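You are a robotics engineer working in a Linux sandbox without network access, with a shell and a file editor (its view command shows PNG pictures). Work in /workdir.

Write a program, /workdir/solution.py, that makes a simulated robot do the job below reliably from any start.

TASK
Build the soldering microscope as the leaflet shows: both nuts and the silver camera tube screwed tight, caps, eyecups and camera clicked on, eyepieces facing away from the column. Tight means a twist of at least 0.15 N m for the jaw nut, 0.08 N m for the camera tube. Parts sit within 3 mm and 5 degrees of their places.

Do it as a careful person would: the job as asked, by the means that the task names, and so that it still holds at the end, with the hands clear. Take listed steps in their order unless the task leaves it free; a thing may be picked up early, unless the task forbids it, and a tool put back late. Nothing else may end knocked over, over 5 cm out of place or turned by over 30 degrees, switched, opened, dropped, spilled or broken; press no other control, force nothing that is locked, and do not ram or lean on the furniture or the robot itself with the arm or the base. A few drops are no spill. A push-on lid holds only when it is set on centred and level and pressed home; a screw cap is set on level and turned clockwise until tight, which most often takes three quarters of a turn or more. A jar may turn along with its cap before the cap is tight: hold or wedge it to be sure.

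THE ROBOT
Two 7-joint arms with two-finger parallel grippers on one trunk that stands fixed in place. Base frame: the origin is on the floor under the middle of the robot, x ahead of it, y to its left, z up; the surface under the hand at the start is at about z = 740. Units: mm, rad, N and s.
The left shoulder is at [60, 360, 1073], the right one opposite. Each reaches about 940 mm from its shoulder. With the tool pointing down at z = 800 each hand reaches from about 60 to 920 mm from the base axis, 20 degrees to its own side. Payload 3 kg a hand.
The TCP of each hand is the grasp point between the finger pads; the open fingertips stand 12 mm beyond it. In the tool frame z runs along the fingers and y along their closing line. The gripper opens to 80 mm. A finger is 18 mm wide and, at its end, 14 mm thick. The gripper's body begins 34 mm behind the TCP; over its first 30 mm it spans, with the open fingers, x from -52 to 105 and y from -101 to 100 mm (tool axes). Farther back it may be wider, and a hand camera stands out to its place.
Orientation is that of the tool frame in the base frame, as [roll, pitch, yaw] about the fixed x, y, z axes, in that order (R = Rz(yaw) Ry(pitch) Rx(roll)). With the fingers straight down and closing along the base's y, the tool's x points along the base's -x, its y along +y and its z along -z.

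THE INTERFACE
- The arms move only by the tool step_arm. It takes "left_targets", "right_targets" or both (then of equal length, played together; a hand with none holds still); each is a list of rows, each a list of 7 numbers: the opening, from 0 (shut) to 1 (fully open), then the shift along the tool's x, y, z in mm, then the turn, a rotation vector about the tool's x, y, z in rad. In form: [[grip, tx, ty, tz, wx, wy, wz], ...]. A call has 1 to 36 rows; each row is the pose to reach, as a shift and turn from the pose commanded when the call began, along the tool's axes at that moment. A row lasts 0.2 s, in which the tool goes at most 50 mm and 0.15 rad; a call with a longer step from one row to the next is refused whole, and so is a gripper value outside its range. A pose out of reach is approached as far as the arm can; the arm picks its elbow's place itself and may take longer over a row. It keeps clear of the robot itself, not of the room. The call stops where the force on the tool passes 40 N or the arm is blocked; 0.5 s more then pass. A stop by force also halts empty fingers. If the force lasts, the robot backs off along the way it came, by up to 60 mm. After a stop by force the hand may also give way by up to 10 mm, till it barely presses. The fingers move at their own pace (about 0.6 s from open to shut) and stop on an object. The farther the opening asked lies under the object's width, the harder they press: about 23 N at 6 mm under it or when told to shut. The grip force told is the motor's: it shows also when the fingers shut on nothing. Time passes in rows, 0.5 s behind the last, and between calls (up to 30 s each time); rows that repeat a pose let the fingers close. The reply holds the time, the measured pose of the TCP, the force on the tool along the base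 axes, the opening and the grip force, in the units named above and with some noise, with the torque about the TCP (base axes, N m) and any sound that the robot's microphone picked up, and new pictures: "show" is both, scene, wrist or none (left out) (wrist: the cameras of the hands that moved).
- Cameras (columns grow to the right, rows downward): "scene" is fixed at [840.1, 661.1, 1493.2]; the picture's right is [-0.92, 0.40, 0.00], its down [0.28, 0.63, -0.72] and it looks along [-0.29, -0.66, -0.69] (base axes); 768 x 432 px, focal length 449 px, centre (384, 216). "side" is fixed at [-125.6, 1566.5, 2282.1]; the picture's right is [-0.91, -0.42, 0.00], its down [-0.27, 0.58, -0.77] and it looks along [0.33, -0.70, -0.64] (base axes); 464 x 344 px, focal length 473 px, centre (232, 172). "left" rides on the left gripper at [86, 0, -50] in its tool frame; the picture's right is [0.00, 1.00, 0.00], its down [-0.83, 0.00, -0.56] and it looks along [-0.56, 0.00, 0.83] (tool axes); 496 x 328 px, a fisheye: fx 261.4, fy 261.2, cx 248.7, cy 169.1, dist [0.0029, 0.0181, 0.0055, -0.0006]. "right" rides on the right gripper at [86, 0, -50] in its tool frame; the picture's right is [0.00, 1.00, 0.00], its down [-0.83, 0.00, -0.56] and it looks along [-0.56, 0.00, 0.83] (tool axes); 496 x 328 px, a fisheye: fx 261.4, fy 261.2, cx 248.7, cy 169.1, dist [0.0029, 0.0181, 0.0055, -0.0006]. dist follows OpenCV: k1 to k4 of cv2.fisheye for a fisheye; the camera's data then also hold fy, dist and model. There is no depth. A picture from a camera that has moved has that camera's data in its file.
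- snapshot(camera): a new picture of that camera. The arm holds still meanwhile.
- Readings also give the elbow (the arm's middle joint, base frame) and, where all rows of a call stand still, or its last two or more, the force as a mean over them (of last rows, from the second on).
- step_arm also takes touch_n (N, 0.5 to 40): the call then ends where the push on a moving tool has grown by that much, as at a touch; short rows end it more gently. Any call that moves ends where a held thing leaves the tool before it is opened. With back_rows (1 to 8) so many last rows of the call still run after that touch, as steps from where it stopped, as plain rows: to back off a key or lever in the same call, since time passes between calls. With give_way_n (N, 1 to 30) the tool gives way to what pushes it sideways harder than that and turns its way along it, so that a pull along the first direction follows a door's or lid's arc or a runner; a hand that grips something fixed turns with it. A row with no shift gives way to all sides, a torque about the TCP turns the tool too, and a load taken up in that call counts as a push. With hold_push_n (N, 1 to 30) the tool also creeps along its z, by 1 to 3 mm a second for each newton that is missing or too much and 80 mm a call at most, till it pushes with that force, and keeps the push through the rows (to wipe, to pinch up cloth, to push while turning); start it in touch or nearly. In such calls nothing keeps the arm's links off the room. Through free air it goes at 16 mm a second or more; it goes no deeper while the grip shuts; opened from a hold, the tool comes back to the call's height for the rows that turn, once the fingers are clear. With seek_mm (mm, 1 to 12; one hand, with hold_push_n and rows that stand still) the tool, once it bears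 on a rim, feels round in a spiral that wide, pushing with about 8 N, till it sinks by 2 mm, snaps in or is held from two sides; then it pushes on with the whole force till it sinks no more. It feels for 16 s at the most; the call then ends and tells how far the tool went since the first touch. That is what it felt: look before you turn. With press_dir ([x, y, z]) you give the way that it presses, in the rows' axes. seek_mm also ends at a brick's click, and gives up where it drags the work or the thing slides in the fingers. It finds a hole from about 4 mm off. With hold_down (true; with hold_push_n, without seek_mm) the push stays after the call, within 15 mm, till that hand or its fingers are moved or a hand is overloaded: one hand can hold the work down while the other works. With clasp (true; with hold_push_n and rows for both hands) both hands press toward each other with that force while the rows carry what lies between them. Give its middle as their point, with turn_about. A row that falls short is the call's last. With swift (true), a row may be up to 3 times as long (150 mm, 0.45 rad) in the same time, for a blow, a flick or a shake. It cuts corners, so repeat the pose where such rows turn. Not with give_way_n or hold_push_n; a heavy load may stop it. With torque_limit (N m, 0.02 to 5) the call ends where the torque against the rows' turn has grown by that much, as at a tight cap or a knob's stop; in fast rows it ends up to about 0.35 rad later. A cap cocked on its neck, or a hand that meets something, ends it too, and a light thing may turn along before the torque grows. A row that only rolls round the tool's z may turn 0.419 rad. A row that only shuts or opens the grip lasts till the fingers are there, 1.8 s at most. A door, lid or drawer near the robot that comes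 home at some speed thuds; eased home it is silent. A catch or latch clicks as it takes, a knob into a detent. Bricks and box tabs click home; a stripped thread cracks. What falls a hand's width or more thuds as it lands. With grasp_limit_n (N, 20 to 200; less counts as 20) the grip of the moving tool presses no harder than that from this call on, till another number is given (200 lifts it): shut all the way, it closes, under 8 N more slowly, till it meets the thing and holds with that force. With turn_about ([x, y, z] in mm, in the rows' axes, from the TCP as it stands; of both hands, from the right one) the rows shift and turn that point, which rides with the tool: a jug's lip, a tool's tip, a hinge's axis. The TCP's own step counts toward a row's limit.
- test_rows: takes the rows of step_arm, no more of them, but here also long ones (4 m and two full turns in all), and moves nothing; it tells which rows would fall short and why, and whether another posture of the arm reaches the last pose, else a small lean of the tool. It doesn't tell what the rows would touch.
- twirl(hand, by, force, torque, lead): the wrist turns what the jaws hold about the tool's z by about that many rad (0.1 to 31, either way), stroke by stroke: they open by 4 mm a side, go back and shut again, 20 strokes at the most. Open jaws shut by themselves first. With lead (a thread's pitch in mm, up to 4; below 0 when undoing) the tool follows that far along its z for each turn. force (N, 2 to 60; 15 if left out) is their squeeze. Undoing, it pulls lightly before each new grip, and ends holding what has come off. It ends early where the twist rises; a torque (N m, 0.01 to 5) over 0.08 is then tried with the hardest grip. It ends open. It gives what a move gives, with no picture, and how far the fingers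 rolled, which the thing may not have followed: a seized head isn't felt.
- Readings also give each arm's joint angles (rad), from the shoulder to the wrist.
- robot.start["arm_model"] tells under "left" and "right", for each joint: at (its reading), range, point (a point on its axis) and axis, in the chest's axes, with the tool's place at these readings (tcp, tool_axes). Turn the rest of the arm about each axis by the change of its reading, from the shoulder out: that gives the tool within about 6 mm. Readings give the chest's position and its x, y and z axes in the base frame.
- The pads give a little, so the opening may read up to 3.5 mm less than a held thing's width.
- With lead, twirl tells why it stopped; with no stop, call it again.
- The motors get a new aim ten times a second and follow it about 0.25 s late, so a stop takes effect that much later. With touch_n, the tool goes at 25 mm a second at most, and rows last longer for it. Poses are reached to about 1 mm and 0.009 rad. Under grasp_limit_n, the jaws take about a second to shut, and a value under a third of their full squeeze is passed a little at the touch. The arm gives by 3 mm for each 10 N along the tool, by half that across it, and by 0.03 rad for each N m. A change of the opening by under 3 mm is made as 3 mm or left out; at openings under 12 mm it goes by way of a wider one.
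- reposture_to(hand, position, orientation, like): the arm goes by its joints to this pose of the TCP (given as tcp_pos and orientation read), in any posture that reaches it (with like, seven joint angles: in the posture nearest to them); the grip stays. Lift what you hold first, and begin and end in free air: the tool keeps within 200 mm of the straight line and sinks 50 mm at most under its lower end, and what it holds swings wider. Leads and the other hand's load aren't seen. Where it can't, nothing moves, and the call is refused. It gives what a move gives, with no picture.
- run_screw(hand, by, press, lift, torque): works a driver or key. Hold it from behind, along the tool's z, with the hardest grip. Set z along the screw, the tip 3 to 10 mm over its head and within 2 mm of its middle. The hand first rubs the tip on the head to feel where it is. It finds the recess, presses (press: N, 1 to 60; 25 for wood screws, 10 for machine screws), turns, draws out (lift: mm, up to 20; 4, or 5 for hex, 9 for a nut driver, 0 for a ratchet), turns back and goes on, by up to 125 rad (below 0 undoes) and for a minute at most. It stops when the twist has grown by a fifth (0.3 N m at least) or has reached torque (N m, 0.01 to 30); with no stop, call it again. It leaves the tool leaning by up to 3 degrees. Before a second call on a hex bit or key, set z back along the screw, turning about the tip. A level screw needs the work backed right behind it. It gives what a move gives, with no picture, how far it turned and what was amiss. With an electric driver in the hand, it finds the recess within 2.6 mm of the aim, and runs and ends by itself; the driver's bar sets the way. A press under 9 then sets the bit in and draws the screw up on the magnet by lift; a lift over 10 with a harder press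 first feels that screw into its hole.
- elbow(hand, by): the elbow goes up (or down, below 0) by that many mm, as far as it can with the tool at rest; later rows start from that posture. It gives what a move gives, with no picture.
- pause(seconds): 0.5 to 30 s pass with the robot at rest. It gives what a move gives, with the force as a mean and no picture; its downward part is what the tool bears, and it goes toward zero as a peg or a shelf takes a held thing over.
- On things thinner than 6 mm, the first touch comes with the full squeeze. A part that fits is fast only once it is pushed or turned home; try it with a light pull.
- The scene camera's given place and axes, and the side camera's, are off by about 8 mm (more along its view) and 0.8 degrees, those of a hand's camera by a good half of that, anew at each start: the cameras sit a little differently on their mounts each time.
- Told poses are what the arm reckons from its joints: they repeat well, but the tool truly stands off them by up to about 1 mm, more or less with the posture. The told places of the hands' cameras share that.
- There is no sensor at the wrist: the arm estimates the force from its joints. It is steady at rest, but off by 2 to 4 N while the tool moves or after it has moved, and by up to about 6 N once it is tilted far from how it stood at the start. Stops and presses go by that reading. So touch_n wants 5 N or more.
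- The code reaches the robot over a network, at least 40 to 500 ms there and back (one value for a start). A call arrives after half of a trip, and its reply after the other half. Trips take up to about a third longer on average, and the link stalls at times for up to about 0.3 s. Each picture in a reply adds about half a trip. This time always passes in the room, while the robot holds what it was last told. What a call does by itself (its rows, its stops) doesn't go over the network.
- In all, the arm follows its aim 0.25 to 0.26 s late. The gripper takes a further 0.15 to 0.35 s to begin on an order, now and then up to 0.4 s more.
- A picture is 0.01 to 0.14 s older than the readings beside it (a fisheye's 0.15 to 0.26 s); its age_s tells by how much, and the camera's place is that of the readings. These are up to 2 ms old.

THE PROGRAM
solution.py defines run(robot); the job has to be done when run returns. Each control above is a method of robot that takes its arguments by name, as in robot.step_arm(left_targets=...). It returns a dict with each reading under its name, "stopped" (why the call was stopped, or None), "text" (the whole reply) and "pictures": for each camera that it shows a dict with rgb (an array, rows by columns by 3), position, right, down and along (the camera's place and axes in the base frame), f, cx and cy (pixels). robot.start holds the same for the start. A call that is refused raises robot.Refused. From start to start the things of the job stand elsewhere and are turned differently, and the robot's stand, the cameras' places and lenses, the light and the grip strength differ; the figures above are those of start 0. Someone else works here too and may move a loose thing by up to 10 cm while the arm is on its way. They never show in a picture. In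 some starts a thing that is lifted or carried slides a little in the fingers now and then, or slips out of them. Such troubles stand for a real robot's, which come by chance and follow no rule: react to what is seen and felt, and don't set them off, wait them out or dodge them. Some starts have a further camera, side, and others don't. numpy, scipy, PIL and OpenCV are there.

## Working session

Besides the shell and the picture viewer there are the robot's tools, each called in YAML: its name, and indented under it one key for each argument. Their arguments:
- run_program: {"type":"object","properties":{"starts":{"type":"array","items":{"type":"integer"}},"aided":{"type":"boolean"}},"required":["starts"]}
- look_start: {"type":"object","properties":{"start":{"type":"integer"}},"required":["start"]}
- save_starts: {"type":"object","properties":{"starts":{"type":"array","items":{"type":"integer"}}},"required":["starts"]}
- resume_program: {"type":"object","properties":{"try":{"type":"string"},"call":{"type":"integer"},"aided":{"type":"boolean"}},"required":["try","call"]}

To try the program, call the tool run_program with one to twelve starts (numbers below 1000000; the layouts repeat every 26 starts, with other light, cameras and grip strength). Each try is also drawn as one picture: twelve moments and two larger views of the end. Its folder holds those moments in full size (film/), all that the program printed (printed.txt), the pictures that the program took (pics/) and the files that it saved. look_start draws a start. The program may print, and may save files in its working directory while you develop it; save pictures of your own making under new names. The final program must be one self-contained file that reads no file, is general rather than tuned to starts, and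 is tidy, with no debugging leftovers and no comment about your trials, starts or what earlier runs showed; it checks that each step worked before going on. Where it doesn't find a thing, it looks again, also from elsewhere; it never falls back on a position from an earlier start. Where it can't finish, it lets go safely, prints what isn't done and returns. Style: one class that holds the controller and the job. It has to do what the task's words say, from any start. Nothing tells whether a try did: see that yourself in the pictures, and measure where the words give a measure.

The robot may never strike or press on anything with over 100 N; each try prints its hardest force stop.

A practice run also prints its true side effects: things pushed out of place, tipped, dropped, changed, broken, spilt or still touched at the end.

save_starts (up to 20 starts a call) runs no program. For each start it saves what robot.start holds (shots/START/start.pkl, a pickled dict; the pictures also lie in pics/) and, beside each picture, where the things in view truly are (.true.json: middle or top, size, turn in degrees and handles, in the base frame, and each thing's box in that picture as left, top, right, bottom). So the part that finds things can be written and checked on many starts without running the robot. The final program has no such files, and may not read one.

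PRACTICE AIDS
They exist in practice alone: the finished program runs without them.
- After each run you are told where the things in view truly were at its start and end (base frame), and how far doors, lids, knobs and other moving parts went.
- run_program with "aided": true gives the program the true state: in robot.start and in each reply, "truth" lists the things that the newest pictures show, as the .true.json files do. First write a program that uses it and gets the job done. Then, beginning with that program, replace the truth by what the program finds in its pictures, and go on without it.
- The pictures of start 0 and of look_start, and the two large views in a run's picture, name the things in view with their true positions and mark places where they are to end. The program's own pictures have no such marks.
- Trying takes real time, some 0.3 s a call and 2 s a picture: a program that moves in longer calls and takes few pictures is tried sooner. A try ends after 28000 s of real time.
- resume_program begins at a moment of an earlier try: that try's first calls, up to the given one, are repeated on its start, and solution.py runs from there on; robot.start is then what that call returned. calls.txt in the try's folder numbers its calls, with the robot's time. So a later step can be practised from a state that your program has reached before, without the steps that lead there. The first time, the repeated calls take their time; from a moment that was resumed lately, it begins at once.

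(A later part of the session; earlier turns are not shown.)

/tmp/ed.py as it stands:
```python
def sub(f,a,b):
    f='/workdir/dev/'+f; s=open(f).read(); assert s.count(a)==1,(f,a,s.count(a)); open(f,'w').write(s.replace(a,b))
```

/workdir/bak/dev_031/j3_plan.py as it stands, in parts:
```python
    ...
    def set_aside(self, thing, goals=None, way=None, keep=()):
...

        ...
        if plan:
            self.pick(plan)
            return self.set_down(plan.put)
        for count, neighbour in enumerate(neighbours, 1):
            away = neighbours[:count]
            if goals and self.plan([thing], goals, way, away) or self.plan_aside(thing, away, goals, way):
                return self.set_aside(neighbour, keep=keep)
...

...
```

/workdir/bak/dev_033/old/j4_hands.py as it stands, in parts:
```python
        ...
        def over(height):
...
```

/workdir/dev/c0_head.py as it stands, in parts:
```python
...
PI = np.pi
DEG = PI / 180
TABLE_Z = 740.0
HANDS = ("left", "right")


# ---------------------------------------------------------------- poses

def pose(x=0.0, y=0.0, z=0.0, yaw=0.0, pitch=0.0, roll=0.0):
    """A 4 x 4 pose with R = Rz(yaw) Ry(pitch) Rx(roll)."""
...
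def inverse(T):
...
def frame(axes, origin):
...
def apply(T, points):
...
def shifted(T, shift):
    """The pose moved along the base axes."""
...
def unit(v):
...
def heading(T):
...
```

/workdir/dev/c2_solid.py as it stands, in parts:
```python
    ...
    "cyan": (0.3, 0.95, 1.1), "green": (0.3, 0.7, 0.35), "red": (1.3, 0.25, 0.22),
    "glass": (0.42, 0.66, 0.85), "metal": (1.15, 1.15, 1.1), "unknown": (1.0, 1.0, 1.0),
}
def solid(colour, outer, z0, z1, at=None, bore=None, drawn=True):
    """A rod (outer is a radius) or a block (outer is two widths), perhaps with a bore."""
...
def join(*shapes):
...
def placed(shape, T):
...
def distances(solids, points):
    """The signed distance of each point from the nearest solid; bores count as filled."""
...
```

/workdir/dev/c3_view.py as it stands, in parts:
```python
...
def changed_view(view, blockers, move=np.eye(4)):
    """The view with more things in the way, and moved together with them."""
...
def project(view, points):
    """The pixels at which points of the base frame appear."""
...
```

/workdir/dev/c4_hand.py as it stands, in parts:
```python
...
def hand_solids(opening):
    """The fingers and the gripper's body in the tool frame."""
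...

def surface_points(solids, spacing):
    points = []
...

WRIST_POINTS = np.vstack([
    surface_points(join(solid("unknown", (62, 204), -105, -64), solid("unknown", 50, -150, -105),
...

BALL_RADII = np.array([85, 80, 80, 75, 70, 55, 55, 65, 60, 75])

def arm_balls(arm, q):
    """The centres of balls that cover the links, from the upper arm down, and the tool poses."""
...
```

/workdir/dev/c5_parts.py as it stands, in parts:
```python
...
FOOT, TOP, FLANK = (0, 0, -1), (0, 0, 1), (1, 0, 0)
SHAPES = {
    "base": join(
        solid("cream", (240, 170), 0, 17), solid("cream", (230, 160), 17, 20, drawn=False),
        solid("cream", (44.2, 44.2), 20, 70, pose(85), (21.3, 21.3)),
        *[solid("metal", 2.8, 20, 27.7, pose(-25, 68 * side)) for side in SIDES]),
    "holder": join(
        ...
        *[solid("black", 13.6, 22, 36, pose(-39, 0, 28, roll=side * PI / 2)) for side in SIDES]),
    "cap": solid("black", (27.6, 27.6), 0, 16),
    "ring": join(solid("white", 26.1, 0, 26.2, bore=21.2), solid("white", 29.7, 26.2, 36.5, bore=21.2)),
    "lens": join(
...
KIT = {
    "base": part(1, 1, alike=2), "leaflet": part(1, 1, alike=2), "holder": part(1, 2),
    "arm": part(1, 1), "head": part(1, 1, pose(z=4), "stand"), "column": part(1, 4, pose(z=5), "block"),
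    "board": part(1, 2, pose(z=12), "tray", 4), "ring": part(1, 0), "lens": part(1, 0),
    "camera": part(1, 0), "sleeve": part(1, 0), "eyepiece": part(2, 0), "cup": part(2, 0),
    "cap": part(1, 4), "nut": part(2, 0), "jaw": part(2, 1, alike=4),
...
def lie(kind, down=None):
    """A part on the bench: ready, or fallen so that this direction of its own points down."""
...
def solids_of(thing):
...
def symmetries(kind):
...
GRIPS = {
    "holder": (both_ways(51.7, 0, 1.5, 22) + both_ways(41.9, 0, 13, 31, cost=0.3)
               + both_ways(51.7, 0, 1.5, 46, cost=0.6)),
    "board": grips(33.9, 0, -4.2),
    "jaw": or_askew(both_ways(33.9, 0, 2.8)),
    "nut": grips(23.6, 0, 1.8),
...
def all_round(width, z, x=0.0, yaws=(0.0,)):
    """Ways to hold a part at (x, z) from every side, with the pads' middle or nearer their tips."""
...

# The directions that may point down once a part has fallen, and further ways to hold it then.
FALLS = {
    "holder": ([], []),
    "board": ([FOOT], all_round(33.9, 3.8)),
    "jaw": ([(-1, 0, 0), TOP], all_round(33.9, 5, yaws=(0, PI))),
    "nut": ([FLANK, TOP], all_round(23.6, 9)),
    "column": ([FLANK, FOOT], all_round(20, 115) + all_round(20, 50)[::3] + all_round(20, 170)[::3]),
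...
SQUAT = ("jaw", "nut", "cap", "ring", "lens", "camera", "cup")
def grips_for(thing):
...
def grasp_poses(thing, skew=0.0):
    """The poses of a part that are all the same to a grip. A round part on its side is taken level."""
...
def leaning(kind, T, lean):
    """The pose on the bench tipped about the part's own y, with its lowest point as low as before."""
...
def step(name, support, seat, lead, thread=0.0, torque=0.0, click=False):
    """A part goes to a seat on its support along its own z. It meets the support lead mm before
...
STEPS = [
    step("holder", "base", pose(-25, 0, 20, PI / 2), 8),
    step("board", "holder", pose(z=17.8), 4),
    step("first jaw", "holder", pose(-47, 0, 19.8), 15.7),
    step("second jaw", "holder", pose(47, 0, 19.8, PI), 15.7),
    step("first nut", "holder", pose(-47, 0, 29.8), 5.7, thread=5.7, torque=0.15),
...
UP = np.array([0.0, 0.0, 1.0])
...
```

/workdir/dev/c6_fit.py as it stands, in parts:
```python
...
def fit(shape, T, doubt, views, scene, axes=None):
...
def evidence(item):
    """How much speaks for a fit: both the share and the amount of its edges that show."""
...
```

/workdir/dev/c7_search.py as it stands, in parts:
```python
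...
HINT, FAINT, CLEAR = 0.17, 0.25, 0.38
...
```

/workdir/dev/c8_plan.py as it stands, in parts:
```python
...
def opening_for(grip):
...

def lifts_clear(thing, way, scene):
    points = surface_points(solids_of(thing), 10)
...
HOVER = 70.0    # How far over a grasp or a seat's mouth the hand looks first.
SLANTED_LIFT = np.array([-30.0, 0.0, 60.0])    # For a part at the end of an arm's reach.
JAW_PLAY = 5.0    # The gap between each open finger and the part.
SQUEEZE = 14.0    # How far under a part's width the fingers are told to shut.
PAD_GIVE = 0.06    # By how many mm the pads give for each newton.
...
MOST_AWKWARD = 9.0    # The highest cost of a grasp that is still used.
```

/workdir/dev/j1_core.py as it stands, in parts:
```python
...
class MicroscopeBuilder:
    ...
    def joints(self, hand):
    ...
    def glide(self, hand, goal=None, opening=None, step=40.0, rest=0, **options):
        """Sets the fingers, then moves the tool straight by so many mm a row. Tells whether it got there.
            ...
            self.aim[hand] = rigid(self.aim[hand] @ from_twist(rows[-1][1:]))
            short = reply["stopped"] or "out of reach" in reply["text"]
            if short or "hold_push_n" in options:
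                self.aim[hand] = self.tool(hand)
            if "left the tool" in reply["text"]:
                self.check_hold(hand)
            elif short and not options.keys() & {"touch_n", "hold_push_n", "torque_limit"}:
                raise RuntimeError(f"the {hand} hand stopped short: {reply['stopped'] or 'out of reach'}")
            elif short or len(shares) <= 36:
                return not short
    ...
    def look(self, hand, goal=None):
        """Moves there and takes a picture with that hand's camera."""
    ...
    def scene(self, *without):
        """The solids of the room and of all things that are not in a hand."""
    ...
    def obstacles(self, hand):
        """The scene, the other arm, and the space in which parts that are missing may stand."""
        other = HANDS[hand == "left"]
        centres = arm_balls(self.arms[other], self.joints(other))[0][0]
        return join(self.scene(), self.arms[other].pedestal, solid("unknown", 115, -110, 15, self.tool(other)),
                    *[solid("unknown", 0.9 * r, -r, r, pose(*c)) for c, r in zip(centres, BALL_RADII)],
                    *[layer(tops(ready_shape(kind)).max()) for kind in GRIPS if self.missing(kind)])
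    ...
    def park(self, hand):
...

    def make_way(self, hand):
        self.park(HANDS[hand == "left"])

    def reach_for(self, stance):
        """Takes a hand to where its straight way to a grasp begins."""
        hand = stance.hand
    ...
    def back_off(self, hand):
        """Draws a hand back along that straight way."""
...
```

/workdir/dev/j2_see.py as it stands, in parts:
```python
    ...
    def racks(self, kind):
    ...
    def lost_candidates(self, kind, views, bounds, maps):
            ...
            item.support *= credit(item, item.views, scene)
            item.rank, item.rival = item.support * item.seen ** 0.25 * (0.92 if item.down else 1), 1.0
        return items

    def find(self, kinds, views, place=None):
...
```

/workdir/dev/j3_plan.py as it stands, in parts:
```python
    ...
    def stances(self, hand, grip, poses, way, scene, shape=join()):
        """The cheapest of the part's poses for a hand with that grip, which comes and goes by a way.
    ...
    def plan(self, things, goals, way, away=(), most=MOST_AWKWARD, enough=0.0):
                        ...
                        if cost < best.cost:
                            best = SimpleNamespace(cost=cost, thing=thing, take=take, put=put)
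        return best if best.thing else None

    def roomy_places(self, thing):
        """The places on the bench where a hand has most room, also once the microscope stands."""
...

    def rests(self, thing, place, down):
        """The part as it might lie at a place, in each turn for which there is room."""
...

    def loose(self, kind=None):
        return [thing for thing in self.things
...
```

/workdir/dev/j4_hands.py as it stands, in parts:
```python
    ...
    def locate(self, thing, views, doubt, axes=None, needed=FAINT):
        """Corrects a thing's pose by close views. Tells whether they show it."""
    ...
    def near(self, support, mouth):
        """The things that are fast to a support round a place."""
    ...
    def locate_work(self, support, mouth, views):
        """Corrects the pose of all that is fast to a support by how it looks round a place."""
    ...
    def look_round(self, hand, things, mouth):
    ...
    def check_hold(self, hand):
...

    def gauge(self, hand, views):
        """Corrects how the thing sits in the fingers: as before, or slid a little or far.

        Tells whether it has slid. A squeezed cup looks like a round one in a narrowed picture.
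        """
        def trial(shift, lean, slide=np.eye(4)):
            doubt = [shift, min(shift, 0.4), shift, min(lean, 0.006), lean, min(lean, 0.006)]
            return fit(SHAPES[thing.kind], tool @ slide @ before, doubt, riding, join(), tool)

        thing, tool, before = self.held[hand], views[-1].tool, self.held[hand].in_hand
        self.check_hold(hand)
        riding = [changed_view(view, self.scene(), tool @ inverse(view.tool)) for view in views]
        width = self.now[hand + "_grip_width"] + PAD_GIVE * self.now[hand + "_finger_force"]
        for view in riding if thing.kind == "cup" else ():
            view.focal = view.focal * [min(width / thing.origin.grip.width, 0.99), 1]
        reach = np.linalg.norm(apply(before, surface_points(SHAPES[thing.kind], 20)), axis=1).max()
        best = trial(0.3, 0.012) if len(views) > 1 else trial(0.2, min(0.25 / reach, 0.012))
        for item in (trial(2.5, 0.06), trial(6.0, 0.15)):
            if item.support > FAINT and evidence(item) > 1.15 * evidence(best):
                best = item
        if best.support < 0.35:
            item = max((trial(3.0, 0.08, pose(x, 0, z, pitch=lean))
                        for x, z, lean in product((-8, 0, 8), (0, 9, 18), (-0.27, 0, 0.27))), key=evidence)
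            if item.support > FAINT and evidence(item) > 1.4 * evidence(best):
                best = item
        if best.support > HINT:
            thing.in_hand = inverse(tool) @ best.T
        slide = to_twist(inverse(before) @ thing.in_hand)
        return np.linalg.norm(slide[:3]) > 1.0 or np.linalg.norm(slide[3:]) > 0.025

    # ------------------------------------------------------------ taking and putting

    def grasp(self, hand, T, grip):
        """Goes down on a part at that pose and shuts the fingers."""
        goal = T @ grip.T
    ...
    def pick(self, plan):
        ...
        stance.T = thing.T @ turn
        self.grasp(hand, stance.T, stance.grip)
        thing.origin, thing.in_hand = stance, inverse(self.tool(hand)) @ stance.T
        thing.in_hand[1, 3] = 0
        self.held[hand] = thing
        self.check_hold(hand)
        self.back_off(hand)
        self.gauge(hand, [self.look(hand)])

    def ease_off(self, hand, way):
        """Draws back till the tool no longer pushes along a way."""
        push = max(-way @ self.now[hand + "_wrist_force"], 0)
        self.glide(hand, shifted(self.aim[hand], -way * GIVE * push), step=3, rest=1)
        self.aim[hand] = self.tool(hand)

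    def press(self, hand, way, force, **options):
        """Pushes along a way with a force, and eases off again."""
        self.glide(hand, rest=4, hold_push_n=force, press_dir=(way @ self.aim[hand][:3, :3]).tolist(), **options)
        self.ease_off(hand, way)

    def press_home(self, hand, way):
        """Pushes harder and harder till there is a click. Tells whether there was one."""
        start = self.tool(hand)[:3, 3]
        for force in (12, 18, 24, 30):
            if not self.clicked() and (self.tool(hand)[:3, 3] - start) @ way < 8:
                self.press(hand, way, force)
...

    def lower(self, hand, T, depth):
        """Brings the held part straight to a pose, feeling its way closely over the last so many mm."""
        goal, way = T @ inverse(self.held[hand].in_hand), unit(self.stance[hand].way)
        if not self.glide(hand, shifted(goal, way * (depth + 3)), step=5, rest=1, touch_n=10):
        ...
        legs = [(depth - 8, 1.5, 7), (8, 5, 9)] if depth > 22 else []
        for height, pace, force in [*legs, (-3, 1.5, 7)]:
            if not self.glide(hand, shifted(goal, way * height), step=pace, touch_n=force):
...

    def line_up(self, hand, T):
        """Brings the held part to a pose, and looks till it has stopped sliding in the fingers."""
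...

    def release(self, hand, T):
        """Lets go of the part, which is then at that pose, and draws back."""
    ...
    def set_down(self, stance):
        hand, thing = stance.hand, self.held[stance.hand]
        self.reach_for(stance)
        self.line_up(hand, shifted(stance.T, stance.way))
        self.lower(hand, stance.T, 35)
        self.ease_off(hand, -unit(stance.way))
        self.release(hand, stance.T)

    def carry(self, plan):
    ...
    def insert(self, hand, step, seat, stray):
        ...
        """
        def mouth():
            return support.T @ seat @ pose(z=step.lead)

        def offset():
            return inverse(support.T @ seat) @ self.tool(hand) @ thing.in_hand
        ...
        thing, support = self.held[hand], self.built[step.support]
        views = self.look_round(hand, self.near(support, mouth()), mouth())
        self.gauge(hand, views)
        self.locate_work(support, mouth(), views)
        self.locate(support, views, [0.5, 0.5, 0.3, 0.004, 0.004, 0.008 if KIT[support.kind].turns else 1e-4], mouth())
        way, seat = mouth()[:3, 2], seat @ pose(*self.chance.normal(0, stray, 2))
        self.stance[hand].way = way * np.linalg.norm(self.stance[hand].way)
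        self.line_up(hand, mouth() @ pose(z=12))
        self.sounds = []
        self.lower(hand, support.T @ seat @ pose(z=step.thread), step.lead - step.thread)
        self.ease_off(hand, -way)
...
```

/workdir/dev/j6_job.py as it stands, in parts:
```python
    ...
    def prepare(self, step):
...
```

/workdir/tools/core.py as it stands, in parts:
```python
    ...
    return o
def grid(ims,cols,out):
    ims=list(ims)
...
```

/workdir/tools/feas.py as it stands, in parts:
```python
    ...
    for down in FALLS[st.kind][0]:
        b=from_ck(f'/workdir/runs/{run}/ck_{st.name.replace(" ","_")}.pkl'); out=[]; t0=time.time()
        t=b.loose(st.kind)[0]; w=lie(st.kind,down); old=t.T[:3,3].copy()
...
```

```bash
cd /workdir; export OMP_NUM_THREADS=1 OPENBLAS_NUM_THREADS=1; cat > /tmp/a.py <<'E'
exec(open('/workdir/tools/rec.py').read())
r=Run('035_start113/')
ims=[]
for i in (202,203): ims+=r.show(i,45,4,raw=True)
ims+=r.show(205,70,4*45/70,raw=True) if 0 else []
grid(ims,4)
E
python /tmp/a.py; sed -n 959,1000p runs/035_start113/trace.txt | cut -c1-140
```

```text
* pick cap [793.89 450.79 753.33] left 105 [4.83 0.   7.71] 0.0 3.0 4.5
  #624 repos l [] p=[775.9 396.4 857.1] F=[-0.8  0.9  0.8] Tz=0.08 w=37.4 g=0.0 t=1376.0 
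  #625 repos l [] p=[800.1 454.6 827.8] F=[-0.6  0.7  1.1] Tz=0.28 w=37.4 g=0.0 t=1377.3 
  #626 step_ l ['show'] p=[800.3 454.5 828. ] F=[-1.1  0.7  1.4] Tz=0.28 w=37.4 g=0.1 t=1378.8 
  [202] pick cap sup 0.75 seen 56 move [ 0.44 -0.07  0.33 -0.65  1.18  0.82] err [0.43 0.43 0.58]
  #627 step_ l ['show'] p=[800.9 454.4 783.1] F=[0.5 0.4 0.3] Tz=0.15 w=37.4 g=0.0 t=1380.8 
  [203] pick cap sup 0.77 seen 74 move [ 0.22  0.18  0.73 -0.32  0.67 -0.09] err [0.38 0.38 0.43]
  [204] pick cap sup 0.81 seen 130 move [ 0.12  0.09  0.45 -0.34  0.56 -0.05] err [0.32 0.33 0.4 ]
  #628 step_ l ['touch_n'] p=[801.2 455.2 759.5] F=[-0.8  0.6  0.2] Tz=0.06 w=37.4 g=0.0 t=1382.9 
  #629 step_ l [] p=[801.2 455.2 759.5] F=[-0.8  0.8  0.5] Tz=0.09 w=27.7 g=42.6 t=1384.5 
  #630 step_ l [] p=[801.2 455.2 774.6] F=[ 1.1  1.  -0.9] Tz=0.08 w=27.7 g=42.7 t=1385.9 
  #631 step_ l [] p=[801.9 455.5 828. ] F=[-0.3  1.6 -0.3] Tz=0.07 w=27.7 g=42.8 t=1387.2 
  #632 step_ l ['show'] p=[802.  455.4 828.3] F=[ 0.3  0.5 -0.4] Tz=0.06 w=27.7 g=43.1 t=1388.6 
  [205] gauge cap sup 0.58 seen 102 move [-0.06  0.07  0.04 -0.02 -0.43  0.03] err [0.18 0.17 0.17]
  [206] gauge cap sup 0.62 seen 102 move [ 0.73  0.14 -0.19 -0.01 -2.64  0.06] err [0.45 0.24 0.36]
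  [207] gauge cap sup 0.62 seen 102 move [ 0.83  0.13 -0.24 -0.01 -2.77  0.06] err [0.45 0.24 0.36]
  #634 repos l [] p=[748.5 249.9 903. ] F=[ 0.1 -1.9 -1.3] Tz=0.03 w=27.7 g=43.3 t=1393.4 
  #635 repos l [] p=[ 733.2   69.5 1170. ] F=[ 3.8 -0.1 -1.8] Tz=-0.44 w=27.7 g=42.9 t=1396.9 
  #636 repos l [] p=[ 732.8   69.5 1017.6] F=[ 3.4  0.  -1.7] Tz=-0.35 w=27.7 g=43.0 t=1398.4 
  #637 step_ l ['show'] p=[ 732.8   69.4 1017.1] F=[ 3.3 -0.2 -1.8] Tz=-0.37 w=27.7 g=43.0 t=1399.8 
  #638 step_ l ['show'] p=[ 713.6   99.  1017.5] F=[ 3.2 -0.7 -0.7] Tz=-0.44 w=27.7 g=43.3 t=1401.5 
  #639 step_ l ['show'] p=[ 788.2  129.  1017.7] F=[ 2.6 -0.5 -2.7] Tz=-0.48 w=27.7 g=43.2 t=1403.5 
  #640 step_ l [] p=[ 733.6   70.  1017.7] F=[ 3.6 -0.9 -1.2] Tz=-0.53 w=27.7 g=43.0 t=1405.8 
  [208] gauge cap sup 0.59 seen 252 move [-0.05  0.09  0.04  0.03 -0.24  0.18] err [0.22 0.19 0.2 ]
  [209] gauge cap sup 0.58 seen 253 move [ 0.72  0.11 -0.22  0.08 -1.98  0.19] err [0.33 0.21 0.27]
  [210] gauge cap sup 0.59 seen 252 move [ 0.82  0.11 -0.27  0.08 -2.16  0.2 ] err [0.33 0.21 0.27]
  [211] locate_work column+arm sup 0.54 seen 124 move [ 0.83  1.01  0.44 -0.18 -0.13 -0.06] err [0.72 0.4  0.57]
  [212] insert column sup 0.00 seen 0 move [0. 0. 0. 0. 0. 0.] err [0.5 0.5 0.3]
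  #641 step_ l ['show'] p=[732.   70.3 980. ] F=[ 2.9 -0.2 -1.6] Tz=-0.41 w=27.7 g=42.9 t=1408.3 
  [213] gauge cap sup 0.56 seen 84 move [ 0.01  0.02 -0.01  0.01  0.03 -0.  ] err [0.18 0.17 0.17]
  [214] gauge cap sup 0.56 seen 84 move [ 0.7   0.04 -0.28  0.03 -1.35  0.04] err [0.51 0.24 0.37]
  [215] gauge cap sup 0.56 seen 84 move [ 1.1   0.04 -0.45  0.05 -2.07  0.06] err [0.49 0.24 0.38]
  #642 step_ l ['touch_n'] p=[732.   70.2 971.2] F=[ 4.  -1.  -1.5] Tz=-0.49 w=27.7 g=42.7 t=1410.0 
  #643 step_ l ['touch_n'] p=[733.2  69.8 968.8] F=[3.6 1.1 0.1] Tz=-0.59 w=27.7 g=43.1 t=1412.1 stopped in row 6 (left hand): touch
  #644 step_ l [] p=[732.5  70.3 969.2] F=[ 3.7  0.3 -0.6] Tz=-0.63 w=27.7 g=42.8 t=1413.3 
  #645 step_ l ['show'] p=[732.5  70.3 969.2] F=[ 3.8  0.6 -1. ] Tz=-0.65 w=27.7 g=43.6 t=1414.7 
  [216] gauge cap sup 0.58 seen 78 move [-0.01  0.02  0.01  0.01 -0.02 -0.03] err [0.18 0.17 0.17]
  [217] gauge cap sup 0.61 seen 79 move [ 1.    0.06 -0.4   0.08 -2.06  0.03] err [0.51 0.24 0.38]
  [218] gauge cap sup 0.61 seen 81 move [ 1.1   0.05 -0.45  0.07 -2.23  0.03] err [0.49 0.24 0.37]
  #646 step_ l ['hold_push_n', 'press_dir', 'seek_mm'] p=[733.1  72.7 968.3] F=[ 2.7 -0.3  6.2] Tz=-0.7 w=27.7 g=43.4 t=1432.4 the left tool
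  #647 step_ l [] p=[733.6  73.3 968.3] F=[ 2.8 -0.6  4. ] Tz=-0.66 w=27.7 g=42.5 t=1433.7 
  #648 step_ l ['show'] p=[733.7  73.6 968.3] F=[ 3.  -0.4  4. ] Tz=-0.66 w=27.7 g=43.1 t=1435.1 Traceback (most recent call last):
  File "/tmp/a.py", line 6, in <module>
    grid(ims,4)
    ~~~~^^^^^^^
TypeError: grid() missing 1 required positional argument: 'out'
```

```bash
cd /workdir; export OMP_NUM_THREADS=1 OPENBLAS_NUM_THREADS=1; sed -i 's/^def grid(ims,cols,out):/def grid(ims,cols,out="\/tmp\/o.png"):/' tools/core.py; cat > /tmp/a.py <<'E'
exec(open('/workdir/tools/rec.py').read())
r=Run('035_start113/')
ims=[]
for i in (202,203): ims+=r.show(i,40,4,raw=True)
ims+=r.show(205,40,4,raw=True)+r.show(152,40,4,raw=True,which=[0])
grid(ims,4)
E
python /tmp/a.py
```

```text
(no output)
```

View /tmp/o.png

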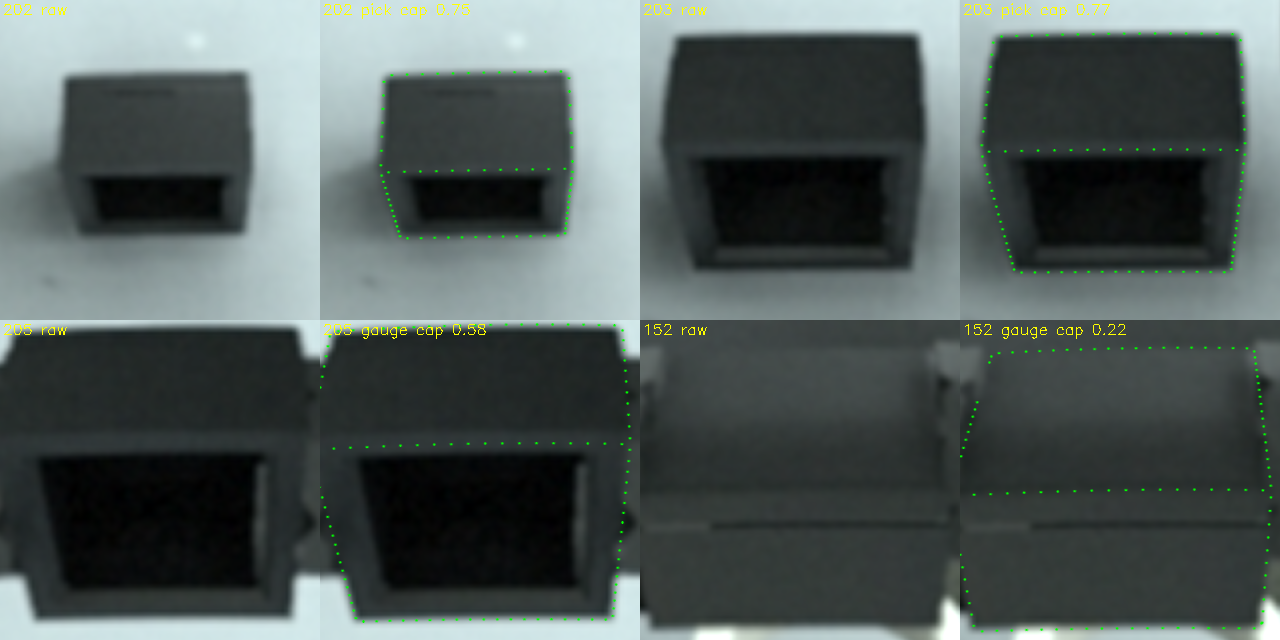

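```bash
cd /workdir; cat tools/ed.py; mkdir -p bak/src_035 && cp dev/c[0-8]_*.py dev/j[0-9]_*.py bak/src_035/; cat > /tmp/e.py <<'E'
exec(open('/workdir/tools/ed.py').read())
# --- cap bore
sub('c2_solid','''"glass": (0.42, 0.66, 0.85), "metal"''','''"glass": (0.42, 0.66, 0.85), "shadow": (0.12, 0.12, 0.12), "metal"''')
sub('c5_parts','''    "cap": solid("black", (27.6, 27.6), 0, 16),
''','''    "cap": join(
        solid("black", (27.6, 27.6), 0, 16, bore=(21.4, 21.4)),
        solid("shadow", (21.4, 21.4), 11.9, 12, drawn=False), solid("black", (27.5, 27.5), 12, 16.05, drawn=False)),
''')
# --- out of reach is never a touch
sub('j1_core','''            short = reply["stopped"] or "out of reach" in reply["text"]
            if short or "hold_push_n" in options:
                self.aim[hand] = self.tool(hand)
            if "left the tool" in reply["text"]:
                self.check_hold(hand)
            elif short and not options.keys() & {"touch_n", "hold_push_n", "torque_limit"}:
                raise RuntimeError(f"the {hand} hand stopped short: {reply['stopped'] or 'out of reach'}")
''','''            too_far = "out of reach" in reply["text"]
            short = reply["stopped"] or too_far
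            if short or "hold_push_n" in options:
                self.aim[hand] = self.tool(hand)
            if "left the tool" in reply["text"]:
                self.check_hold(hand)
            elif too_far or short and not options.keys() & {"touch_n", "hold_push_n", "torque_limit"}:
                raise RuntimeError(f"the {hand} hand stopped short: {reply['stopped'] or 'out of reach'}")
''')
# --- gauge
a=open('/workdir/dev/j4_hands.py').read()
i,j=a.index('    def gauge('),a.index('    # ------------------------------------------------------------ taking and putting')
a=a[:i]+'''    def gauge(self, hand, views):
        """Corrects how the thing sits in the fingers: as before, or slid a little or far.

        Tells whether it has slid. A single view has to be plainer about that than several.
        """
        def trial(shift, lean, slide=np.eye(4)):
            doubt = [shift, min(shift, 0.4), shift, min(lean, 0.006), lean, min(lean, 0.006)]
            return fit(SHAPES[thing.kind], tool @ slide @ before, doubt, riding, join(), tool)

        def shown(item):
            return item.support * item.seen

        thing, tool, before = self.held[hand], views[-1].tool, self.held[hand].in_hand
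        self.check_hold(hand)
        if thing.kind == "cup":
            width = self.now[hand + "_grip_width"] + PAD_GIVE * self.now[hand + "_finger_force"]
            views = [squeezed_view(view, width, thing.origin.grip.width) for view in views]
        riding = [changed_view(view, self.scene(), tool @ inverse(view.tool)) for view in views]
        points = surface_points(SHAPES[thing.kind], 20)
        reach = np.linalg.norm(apply(before, points), axis=1).max()
        best = trial(0.3, 0.012) if len(views) > 1 else trial(0.2, min(0.25 / reach, 0.012))
        item = max(trial(2.5, 0.06), trial(6.0, 0.15), key=evidence)
        if item.support > FAINT and shown(item) > (1.15 if len(views) > 1 else 1.5) * shown(best):
            best = item
        if best.support < 0.35:
            item = max((trial(3.0, 0.08, pose(x, 0, z, pitch=lean))
                        for x, z, lean in product((-8, 0, 8), (0, 9, 18), (-0.27, 0, 0.27))), key=evidence)
            if item.support > CLEAR and shown(item) > 2 * shown(best):
                best = item
        if best.support > HINT:
            thing.in_hand = inverse(tool) @ best.T
        return np.linalg.norm(apply(thing.in_hand, points) - apply(before, points), axis=1).max() > 0.9

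'''+a[j:]
open('/workdir/dev/j4_hands.py','w').write(a)
sub('c4_hand','''def surface_points(''','''def squeezed_view(view, width, full_width):
    """The view in which a soft thing between the fingers looks as if it had its full width."""
    out, share = SimpleNamespace(**vars(view)), min(width / full_width, 0.99)
    middle = project(view, view.tool[:3, 3])
    out.focal, out.centre = view.focal * [share, 1], middle + (view.centre - middle) * [share, 1]
    out.blockers = placed(hand_solids(full_width), view.tool)
    return out


def surface_points(''')
sub('j4_hands','''    def lower(self, hand, T, depth):
        """Brings the held part straight to a pose, feeling its way closely over the last so many mm."""
''','''    def lower(self, hand, T, depth, beyond=3):
        """Brings the held part straight to a pose or so far beyond, till it touches. It feels its way
        closely over the last mm of that depth."""
''')
sub('j4_hands','''[*legs, (-3, 1.5, 7)]''','''[*legs, (-beyond, 1.5, 7)]''')
a=open('/workdir/dev/j4_hands.py').read()
i,j=a.index('    def line_up('),a.index('    def release(')
a=a[:i]+'''    def line_up(self, hand, support, mouth):
        """Looks at the held part and at a mouth on a support from several sides, and brings the part
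        close over it. If it seems to have slid in the fingers on that way, all is done anew."""
        thing, stance = self.held[hand], self.stance[hand]
        doubt = [0.5, 0.5, 0.3, 0.004, 0.004, 0.008 if KIT[support.kind].turns else 1e-4]
        for attempt in range(3):
            views = self.look_round(hand, self.near(support, support.T @ mouth), support.T @ mouth)
            slid = self.gauge(hand, views)
            self.locate_work(support, support.T @ mouth, views)
            self.locate(support, views, doubt, support.T @ mouth)
            stance.way, before = (support.T @ mouth)[:3, 2] * np.linalg.norm(stance.way), thing.in_hand
            self.glide(hand, support.T @ mouth @ pose(z=12) @ inverse(before))
            if attempt == 2 or attempt and not slid or not self.gauge(hand, [self.look(hand)]):
                return
            thing.in_hand = before
            self.back_off(hand)

'''+a[j:]
open('/workdir/dev/j4_hands.py','w').write(a)
sub('j4_hands','''        hand, thing = stance.hand, self.held[stance.hand]
        self.reach_for(stance)
        self.line_up(hand, shifted(stance.T, stance.way))
        self.lower(hand, stance.T, 35)
        self.ease_off(hand, -unit(stance.way))
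        self.release(hand, stance.T)
''','''        """Lowers the held part till it stands, and lets go. If it stops too high, it is tried again."""
        hand, way = stance.hand, unit(stance.way)
        self.reach_for(stance)
        for _ in range(3):
            self.gauge(hand, [self.look(hand)])
            self.lower(hand, stance.T, 35, 25)
            self.ease_off(hand, -way)
            if ((self.tool(hand) @ self.held[hand].in_hand)[:3, 3] - stance.T[:3, 3]) @ way < 5:
                break
        self.release(hand, stance.T)
''')
sub('j4_hands','''        def mouth():
            return support.T @ seat @ pose(z=step.lead)

''','')
sub('j4_hands','''        views = self.look_round(hand, self.near(support, mouth()), mouth())
        self.gauge(hand, views)
        self.locate_work(support, mouth(), views)
        self.locate(support, views, [0.5, 0.5, 0.3, 0.004, 0.004, 0.008 if KIT[support.kind].turns else 1e-4], mouth())
        way, seat = mouth()[:3, 2], seat @ pose(*self.chance.normal(0, stray, 2))
        self.stance[hand].way = way * np.linalg.norm(self.stance[hand].way)
        self.line_up(hand, mouth() @ pose(z=12))
        self.sounds = []
''','''        self.line_up(hand, support, seat @ pose(z=step.lead))
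        way, seat = unit(self.stance[hand].way), seat @ pose(*self.chance.normal(0, stray, 2))
        self.sounds = []
''')
E
python /tmp/e.py; sed -n '/^def lie/,/^def solids_of/p' dev/c5_parts.py | grep -n drawn
```

```text
def sub(f,a,b):
    f='/workdir/dev/'+f+('' if f.endswith('.py') else '.py'); s=open(f).read(); assert s.count(a)==1,(f,a,s.count(a)); open(f,'w').write(s.replace(a,b))
11:    shape["drawn"] = True
```

```bash
cd /workdir; cat > /tmp/e.py <<'E'
exec(open('/workdir/tools/ed.py').read())
sub('c5_parts','''        solid("black", (27.6, 27.6), 0, 16, bore=(21.4, 21.4)),
        solid("shadow", (21.4, 21.4), 11.9, 12, drawn=False), solid("black", (27.5, 27.5), 12, 16.05, drawn=False)),
''','''        solid("black", (27.6, 27.6), 0, 12, bore=(21.4, 21.4)), solid("black", (27.6, 27.6), 12, 16),
        solid("shadow", (21.4, 21.4), 11.9, 12, drawn=False)),
''')
sub('c5_parts','''    "board": ([FOOT], all_round(33.9, 3.8)),
    "jaw": ([(-1, 0, 0), TOP], all_round(33.9, 5, yaws=(0, PI))),
''','''    "board": ([FOOT, TOP], all_round(33.9, 3.8) + all_round(61.8, 0.3, yaws=CROSSWISE)),
    "jaw": ([(-1, 0, 0), (0, 1, 0), (0, -1, 0), TOP],
            all_round(33.9, 5, yaws=(0, PI)) + all_round(31.9, 5, 4.1, CROSSWISE)),
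''')
sub('c5_parts','''# The directions that may point down once''','''CROSSWISE = (-PI / 2, PI / 2)

# The directions that may point down once''')
# --- whole hand as solids
a=open('/workdir/dev/c4_hand.py').read()
i,j=a.index('WRIST_POINTS = '),a.index('BALL_RADII')
a=a[:i]+'''WRIST = join(solid("unknown", (62, 204), -105, -64), solid("unknown", 50, -150, -105),
             solid("unknown", (45, 12), -100, -72, pose(50)),
             solid("unknown", (33, 36), -82, -45, pose(-36)), solid("unknown", (40, 30), -86, -47, pose(89)))
WRIST_POINTS = np.vstack([surface_points(WRIST[:3], 22), surface_points(WRIST[3:], 12)])


def hand_points(opening):
    """Points all over the gripper and its camera, the body's first and the fingers' second."""
    solids = hand_solids(opening)
    return np.vstack([WRIST_POINTS, surface_points(solids[:1], 12)]), surface_points(solids[1:], 9)


'''+a[j:]
open('/workdir/dev/c4_hand.py','w').write(a)
sub('c8_plan','''def lifts_clear(''','''def hands_clear(first, second, turn):
    """Whether a hand with the first grip can come and go while another has the second on the same
    part, which is turned so for it."""
    holding = placed(join(WRIST, hand_solids(second.width)), inverse(first.T) @ turn @ second.T)
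    for opening, back in ((first.width, 0), *[(opening_for(first), back) for back in (0, 15, 45)]):
        body, fingers = (distances(holding, points - back * UP).min() for points in hand_points(opening))
        if body < 14 or fingers < 2.5:
            return False
    return True


def lifts_clear(''')
sub('j1_core','''    def make_way(self, hand):
        self.park(HANDS[hand == "left"])
''','''    def make_way(self, hand):
        """Parks the other hand, unless it holds something out."""
        if not self.held[other_hand(hand)]:
            self.park(other_hand(hand))
''')
sub('j1_core','''        other = HANDS[hand == "left"]
        centres = arm_balls(self.arms[other], self.joints(other))[0][0]
        return join(self.scene(), self.arms[other].pedestal, solid("unknown", 115, -110, 15, self.tool(other)),
''','''        other = other_hand(hand)
        centres, load = arm_balls(self.arms[other], self.joints(other))[0][0], self.held[other]
        return join(self.scene(), self.arms[other].pedestal, solid("unknown", 115, -110, 15, self.tool(other)),
                    placed(SHAPES[load.kind], self.tool(other) @ load.in_hand) if load else join(),
''')
sub('c0_head','''HANDS = ("left", "right")
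''','''HANDS = ("left", "right")


def other_hand(hand):
    return HANDS[hand == "left"]
''')
sub('j3_plan','''best = SimpleNamespace(cost=cost, thing=thing, take=take, put=put)
        return best if best.thing else None
''','''best = SimpleNamespace(cost=cost, thing=thing, take=take, put=put, meeting=None)
        return best if best.thing else None

    def meeting(self, take, put, turn):
        """Stances in free air, each from its own side, in which a part passes from hand to hand."""
        scene, found = self.scene(), []
        places = self.chance.uniform((380, -130, 950), (620, 130, 1250), (600, 3))
        for place, spin in zip(places, Rotation.random(len(places), self.chance).as_matrix()):
            poses = frame(spin.T, place), frame(spin.T, place) @ turn
            ways = [-MEETING_WAY * (T @ stance.grip.T)[:3, 2] for T, stance in zip(poses, (take, put))]
            if all(unit(way)[1] * self.arms[stance.hand].side > 0.45 for way, stance in zip(ways, (take, put))):
                found.append([self.stances(stance.hand, stance.grip, [T], way, scene)
                              for T, way, stance in zip(poses, ways, (take, put))])
        return min((pair for pair in found if pair[0].cost + pair[1].cost < 4),
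                   key=lambda pair: pair[0].cost + pair[1].cost, default=None)

    def plan_hand_over(self, thing, goals, away=()):
        """A plan in which one hand takes a part and the other puts it at one of the goal poses."""
        def options(grips, poses):
            found = [self.stances(hand, grip, poses, HOVER * UP, scene, SHAPES[thing.kind])
                     for grip, hand in product(grips, HANDS) if not grip.skew]
            return [stance for stance in found if stance.cost < MOST_AWKWARD]

        scene = self.scene(thing, *away)
        takes = options(grips_for(thing), grasp_poses(thing))
        pairs = product(takes, options(GRIPS[thing.kind], goals) if takes else [])
        for take, put in sorted(pairs, key=lambda pair: sum(stance.cost + stance.grip.cost for stance in pair)):
            for turn in symmetries(thing.kind)[::1 if KIT[thing.kind].turns else 6] if take.hand != put.hand else ():
                if hands_clear(take.grip, put.grip, turn) and hands_clear(put.grip, take.grip, inverse(turn)):
                    meeting = self.meeting(take, put, turn)
                    if meeting:
                        return SimpleNamespace(cost=take.cost + put.cost, thing=thing, take=take, put=put, meeting=meeting)
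''')
a=open('/workdir/dev/j3_plan.py').read()
i,j=a.index('    def rests('),a.index('    def loose(')
a=a[:i]+'''    def rests(self, thing):
        """For each roomy place the part as it might stand there. The head and the board need their racks."""
        if thing.kind in ("head", "board"):
            yield [SimpleNamespace(kind=thing.kind, T=rack.T @ KIT[thing.kind].rest, lift=None, down=None)
                   for rack in self.racks(thing.kind) if thing.down]
            return
        way, scene = lie(thing.kind, FOOT if KIT[thing.kind].rack else None), self.scene(thing)[1:]
        for place in self.roomy_places(thing):
            rests = [SimpleNamespace(kind=thing.kind, T=pose(*place, yaw) @ way.rest, lift=None, down=way.down)
                     for yaw in (np.arange(0, 2 * PI / way.turns, PI / 4) if way.turns else [0])]
            yield [there for there in rests if distances(scene, surface_points(solids_of(there), 15)).min() > 20]

    def plan_aside(self, thing, away=(), goals=None, way=None):
        """A plan that stands a part at a roomy place, from where it can go on to the goals.

        A squat one that has fallen may be let go at a lean, from which it settles. Where one hand
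        cannot turn a fallen part so far, it is passed to the other.
        """
        leans, upright = (0, -0.3, 0.3) if thing.down and thing.kind in SQUAT else (0,), []
        for rests in self.rests(thing):
            poses = [T for there in rests if goals is None or self.plan([there], goals, way, [thing], enough=5)
                     for T in grasp_poses(there)]
            plan = poses and thing.down != TOP and self.plan(
                [thing], [leaning(thing.kind, T, lean) for T in poses for lean in leans], HOVER * UP, away, MOST_AWKWARD + 3)
            if plan:
                return plan
            upright += poses
        return self.plan_hand_over(thing, upright, away) if thing.down and upright else None

'''+a[j:]
open('/workdir/dev/j3_plan.py','w').write(a)
sub('c8_plan','''SLANTED_LIFT =''','''MEETING_WAY = 90.0    # How far each hand comes straight to a hand-over.
SLANTED_LIFT =''')
sub('j4_hands','''        self.grasp(hand, stance.T, stance.grip)
        thing.origin, thing.in_hand = stance, inverse(self.tool(hand)) @ stance.T
        thing.in_hand[1, 3] = 0
        self.held[hand] = thing
        self.check_hold(hand)
        self.back_off(hand)
        self.gauge(hand, [self.look(hand)])
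''','''        self.grasp(hand, stance.T, stance.grip)
        self.take_hold(thing, stance.T, stance)
        self.back_off(hand)
        self.gauge(hand, [self.look(hand)])

    def take_hold(self, thing, T, origin):
        """Notes that the fingers have shut on a part at that pose, and by which stance it can be put back."""
        thing.origin, thing.in_hand = origin, inverse(self.tool(origin.hand)) @ T
        thing.in_hand[1, 3] = inverse(origin.grip.T)[1, 3]
        self.held[origin.hand] = thing
        self.check_hold(origin.hand)

    def hand_over(self, plan):
        give, take = plan.meeting
        self.reach_for(give)
        self.gauge(give.hand, [self.look(give.hand)])
        self.glide(give.hand, give.T @ inverse(plan.thing.in_hand))
        self.reach_for(take)
        bulge = SQUEEZE if plan.thing.kind == "cup" else 0
        self.glide(take.hand, shifted(take.T @ take.grip.T, take.way / 3), opening_for(take.grip) + bulge)
        self.grasp(take.hand, take.T, take.grip)
        self.release(give.hand, take.T)
        self.take_hold(plan.thing, take.T, plan.put)
''')
sub('j4_hands','''        self.pick(plan)
        self.set_down(plan.put)
''','''        self.pick(plan)
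        if plan.meeting:
            self.hand_over(plan)
        self.set_down(plan.put)
''')
sub('j6_job','''                self.back_off(hand)
            if self.held[hand]:
                self.set_down(thing.origin)
''','''                self.back_off(hand)
        for thing in filter(None, list(self.held.values())):
            self.set_down(thing.origin)
''')
# --- among fits at one place, the one with most evidence
sub('j2_see','''            item.rank, item.rival = item.support * item.seen ** 0.25 * (0.92 if item.down else 1), 1.0
        return items
''','''            item.rank, item.rival = item.support * item.seen ** 0.25, 1.0
        items.sort(key=lambda item: evidence(item) * (0.95 if item.down else 1))
        return [item for k, item in enumerate(items)
                if not any(np.linalg.norm(better.T[:2, 3] - item.T[:2, 3]) < 12 for better in items[k + 1:])]
''')
E
python /tmp/e.py; cat tools/build.sh; cat tools/plan2.py; cat tools/lost.py; cat /tmp/l2.py
```

```text
#!/bin/bash
# build.sh [extra files]: concatenates the pieces into solution.py
cd /workdir; cat dev/c[0-8]_*.py dev/j[0-9]_*.py "$@" > solution.py; python -m py_compile solution.py && wc -l solution.py
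exec(open('/workdir/tools/mock.py').read())
def dry(b,tag=''):
    t0=time.time(); out=[]
    def pick(p): b.last=p
    def carry(p): pick(p); set_down(p.put)
    def set_down(st): out.append(f'ASIDE({b.last.thing.kind} {b.last.take.hand[0]}{b.last.take.grip.tilt/DEG:.0f} {b.last.cost:.1f}>{st.T[0,3]:.0f},{st.T[1,3]:.0f})'); b.last.thing.T=st.T
    b.carry,b.account_for_parts=carry,lambda:None
    try:
        for st in STEPS:
            if st.name in b.built: continue
            if st.kind in ("holder", "column", "arm", "head"): b.make_room(); out.append('|')
            p=b.prepare(st); t=p.thing; t.T=b.built[st.support].T@st.seat; g=p.take.grip
            if p.cost>3: out.append(f'{st.kind}:{p.take.hand[0]}{g.tilt/DEG:.0f},{p.take.cost:.1f}+{p.put.cost:.1f}'+' skew'*(g.skew!=0))
            t.support=b.built[st.support]; b.built[st.name]=t
    except RuntimeError as e: out.append('FAIL '+str(e))
    print(tag,round(time.time()-t0),' '.join(out),flush=True)
if __name__=='__main__':
    for f in sys.argv[1:]: dry(from_ck(f),f)
exec(open('/workdir/tools/mock.py').read())
from PIL import Image
import re
def searches(run):
    """(kind, place, views) of each close search, and the builder at the end"""
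    d=f'/workdir/runs/{run}'; b=from_ck(d+'/ck_end.pkl',False); R=pickle.load(open(d+'/rec.pkl','rb')); m0={}
    shows=[int(l.split()[0][1:]) for l in open(d+'/trace.txt') if l.startswith('  #') and "['show']" in l]
    files=sorted((f for f in glob.glob(d+'/pics/*.png') if f[-8:-4] in('left','ight') and '/000_' not in f),key=lambda f:int(f.split('/')[-1].split('_')[0])); F=dict(zip(shows,files)); assert len(shows)==len(files),(len(shows),len(files))
    def pic(n,h):
        f=F[n]; assert h in f; p=json.load(open(f[:-3]+'json')); p['rgb']=np.array(Image.open(f).convert('RGB')); return p
    for r in R:
        for v in r['views']:
            if r['who']=='pick' and v['hand'] not in m0: m0[v['hand']]=inverse(v['tool'])@camera_pose(pic(v['n'],v['hand']))
    out=[]; cur=None
    for l in open(d+'/trace.txt'):
        if l.startswith('* SEARCH'): cur=(np.array([float(x) for x in re.findall(r'-?\d+\.',l)]+[740]),[])
        elif l.startswith('  cand') and cur: out.append((l.split()[1],*cur)); cur=None
        elif cur and "['show']" in l: cur[1].append((int(l.split()[0][1:]),'left' if l.split()[2]=='l' else 'right',float(l.split(' w=')[1].split()[0])))
    def views(L):
        V=[]
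        for n,h,w in L:
            p=pic(n,h); tool=camera_pose(p)@inverse(m0[h]); v=make_view(p,tool@b.mount[h],h,placed(hand_solids(w),tool)); v.tool=tool; V.append(v)
        return V
    return b,out,views
exec(open('/workdir/tools/lost.py').read())
run=sys.argv[1]; b,S,views=searches(run); seenk={}
T0=list(b.things)
for k,(kind,p,L) in enumerate(S):
    if kind not in b.lost or not L or (len(sys.argv)>2 and kind!=sys.argv[2]): continue
    seenk[kind]=seenk.get(kind,0)+1
    if seenk[kind]>3: continue
    same=[t for t in T0 if t.kind==kind]
    gone=[] if len(same)<KIT[kind].count else [same[-1]]
    b.things=[t for t in T0 if not any(t is g for g in gone)]
    V=views(L); bounds=np.array(b.bounds); bounds=np.clip(np.repeat(p[:2],2)+[-160,160,-160,160],bounds[[0,0,2,2]],bounds[[1,1,3,3]])
    t0=time.time(); I=sorted(b.lost_candidates(kind,V,bounds,{}),key=lambda i:-i.rank)[:5]; t1=time.time()
    out=[]
    for i in I:
        true=gone and np.linalg.norm((i.T@i.way.rest)[:2,3]-gone[0].T[:2,3])<12
        out.append(f"{'*' if true else ''}{i.T[0,3]:.0f},{i.T[1,3]:.0f},{i.T[2,3]-740:.0f}{'' if not i.down else 'F' if i.down==FOOT else 'T' if i.down==TOP else 'd'}:{i.support:.2f}/{i.seen:.0f}/c{credit(i,i.views,b.scene(*b.racks(kind)) if i.way.rack else b.scene()):.2f}")
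    print(run[-3:],kind,' '.join(out),f'{t1-t0:.0f}s {time.time()-t1:.1f}s',flush=True)
```

```bash
cd /workdir; export OMP_NUM_THREADS=1 OPENBLAS_NUM_THREADS=1; cat > tools/falls.py <<'E'
import sys
exec(open('/workdir/tools/mock.py').read())
run=sys.argv[1]; rng=np.random.default_rng(int(run[-2:]))
for st in STEPS:
    if st.kind not in FALLS or st.name.startswith('second') or (sys.argv[2:] and st.kind not in sys.argv[2:]): continue
    out=[]
    for down in FALLS[st.kind][0]:
        b=from_ck(f'/workdir/runs/{run}/ck_{st.name.replace(" ","_")}.pkl'); t=b.loose(st.kind)[0]; w=lie(st.kind,down); sc=b.scene(t)[1:]
        p0=t.T[:2,3].copy()
        for k in range(200):
            t.T=pose(*(p0+rng.normal(0,15+k,2)),740,rng.uniform(0,7))@w.rest
            if distances(sc,surface_points(solids_of(t),10)).min()>8 and t.T[0,3]<820: break
        t.down=down; t0=time.time(); log=[]
        def carry(p):
            log.append(('H' if p.meeting else 'A')+f"{'' if p.thing is t else '('+p.thing.kind+')'}{p.take.hand[0]}{p.take.grip.tilt/DEG:.0f}/{p.put.grip.tilt/DEG:.0f}:{p.cost:.1f}")
            x=p.thing; 
            if x.down: x.T=p.put.T if x.kind in('head','board') else pose(*p.put.T[:2,3],740,heading(p.put.T))@lie(x.kind,FOOT if KIT[x.kind].rack else None).rest; x.down=FOOT if x.kind=='column' else None
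            else: x.T=p.put.T
        b.carry,b.account_for_parts=carry,lambda:None
        try: p=b.prepare(st); log.append(f'ok{p.cost:.1f}')
        except RuntimeError as e: log.append('FAIL')
        out.append(f"{'F' if down==FOOT else 'T' if down==TOP else str(down).replace(' ','')} {' '.join(log)} {time.time()-t0:.0f}s")
    print(st.kind,' | '.join(out),flush=True)
E
(timeout 560 python tools/falls.py 035_start116 > /tmp/f1.txt 2>&1 &  timeout 560 python tools/falls.py 035_start114 > /tmp/f2.txt 2>&1; wait); cat /tmp/f1.txt; echo; cat /tmp/f2.txt
```

```text
holder 
board F ok3.2 0s | T Hr180/0:1.4 ok1.9 3s
jaw (-1,0,0) FAIL 63s | (0,1,0) A(sleeve)l0/0:0.1 A(sleeve)l0/0:0.1 A(sleeve)l0/0:0.1 A(sleeve)l0/0:0.1 A(sleeve)l0/0:0.1 A(sleeve)l0/0:0.1 FAIL 295s | (0,-1,0) Hr135/0:2.0 ok1.3 16s | T A(sleeve)l0/0:0.1 Hl180/0:1.6 ok1.4 26s
nut (1,0,0) Al-45/-45:4.5 ok0.9 7s | T Hl180/-15:2.1 ok0.9 16s
column (1,0,0) Al-75/-75:3.8 ok0.8 3s | F ok0.8 1s
sleeve (1,0,0) Al-45/-45:2.4 ok4.5 5s
arm (-0.31,0,0.95) FAIL 12s | (0.1,0.84,-0.53) FAIL 8s | (0.1,-0.84,-0.53) FAIL 8s
cap (1,0,0) Hr-120/0:4.0 ok1.0 12s | T Hl165/0:1.7 ok1.0 6s
ring (0.99,0,-0.14) Ar60/60:2.4 ok1.2 11s | T Hr180/0:0.2 ok1.2 22s
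lens (0.95,0,-0.3) Ar45/45:0.8 ok0.6 8s | T Hr180/0:1.4 ok0.6 19s

holder 
board F FAIL 6s | T Hl180/0:1.4 ok2.0 3s
jaw (-1,0,0) Al-45/-45:5.5 ok1.4 2s | (0,1,0) Hl135/0:1.1 ok1.4 21s | (0,-1,0) Hl135/0:1.6 ok1.4 18s | T Hr180/0:1.1 ok1.4 8s
nut (1,0,0) Al60/60:5.8 ok1.2 9s | T Hr180/0:1.5 ok1.2 15s
column (1,0,0) Al75/75:4.8 ok0.8 3s | F ok0.9 2s
sleeve (1,0,0) Hl105/0:1.2 ok4.7 23s
arm (-0.31,0,0.95) Hl-165/0:0.5 ok2.1 17s | (0.1,0.84,-0.53) FAIL 8s | (0.1,-0.84,-0.53) FAIL 8s
cap (1,0,0) FAIL 7s | T Hl180/-15:1.1 ok1.0 5s
ring (0.99,0,-0.14) Ar75/75:4.0 ok1.2 9s | T Hr180/0:0.4 ok1.2 18s
lens (0.95,0,-0.3) Ar45/45:0.9 ok0.6 7s | T Hr180/0:1.5 ok0.6 15s
head (-0.94,0,-0.35) Ar-15/-15:2.5 ok0.1 4s | (0.34,0.92,-0.19) FAIL 43s | (0.34,-0.92,-0.19) FAIL 53s | (0.98,0,-0.21) FAIL 79s | F ok1.1 2s
tube F ok0.5 2s
camera (1,0,0) Ar75/75:3.7 ok0.1 4s | (0.73,0,-0.68) Ar-30/-30:0.7 ok0.1 2s | T Hr180/0:0.4 ok0.3 17s
eyepiece (1,0,0) Ar60/60:4.9 ok0.2 2s | T Hr180/-30:1.2 ok0.2 18s
cup (0.98,0,-0.2) Ar60/60:1.0 ok0.4 9s | T Hr180/0:1.7 ok0.4 24s
```

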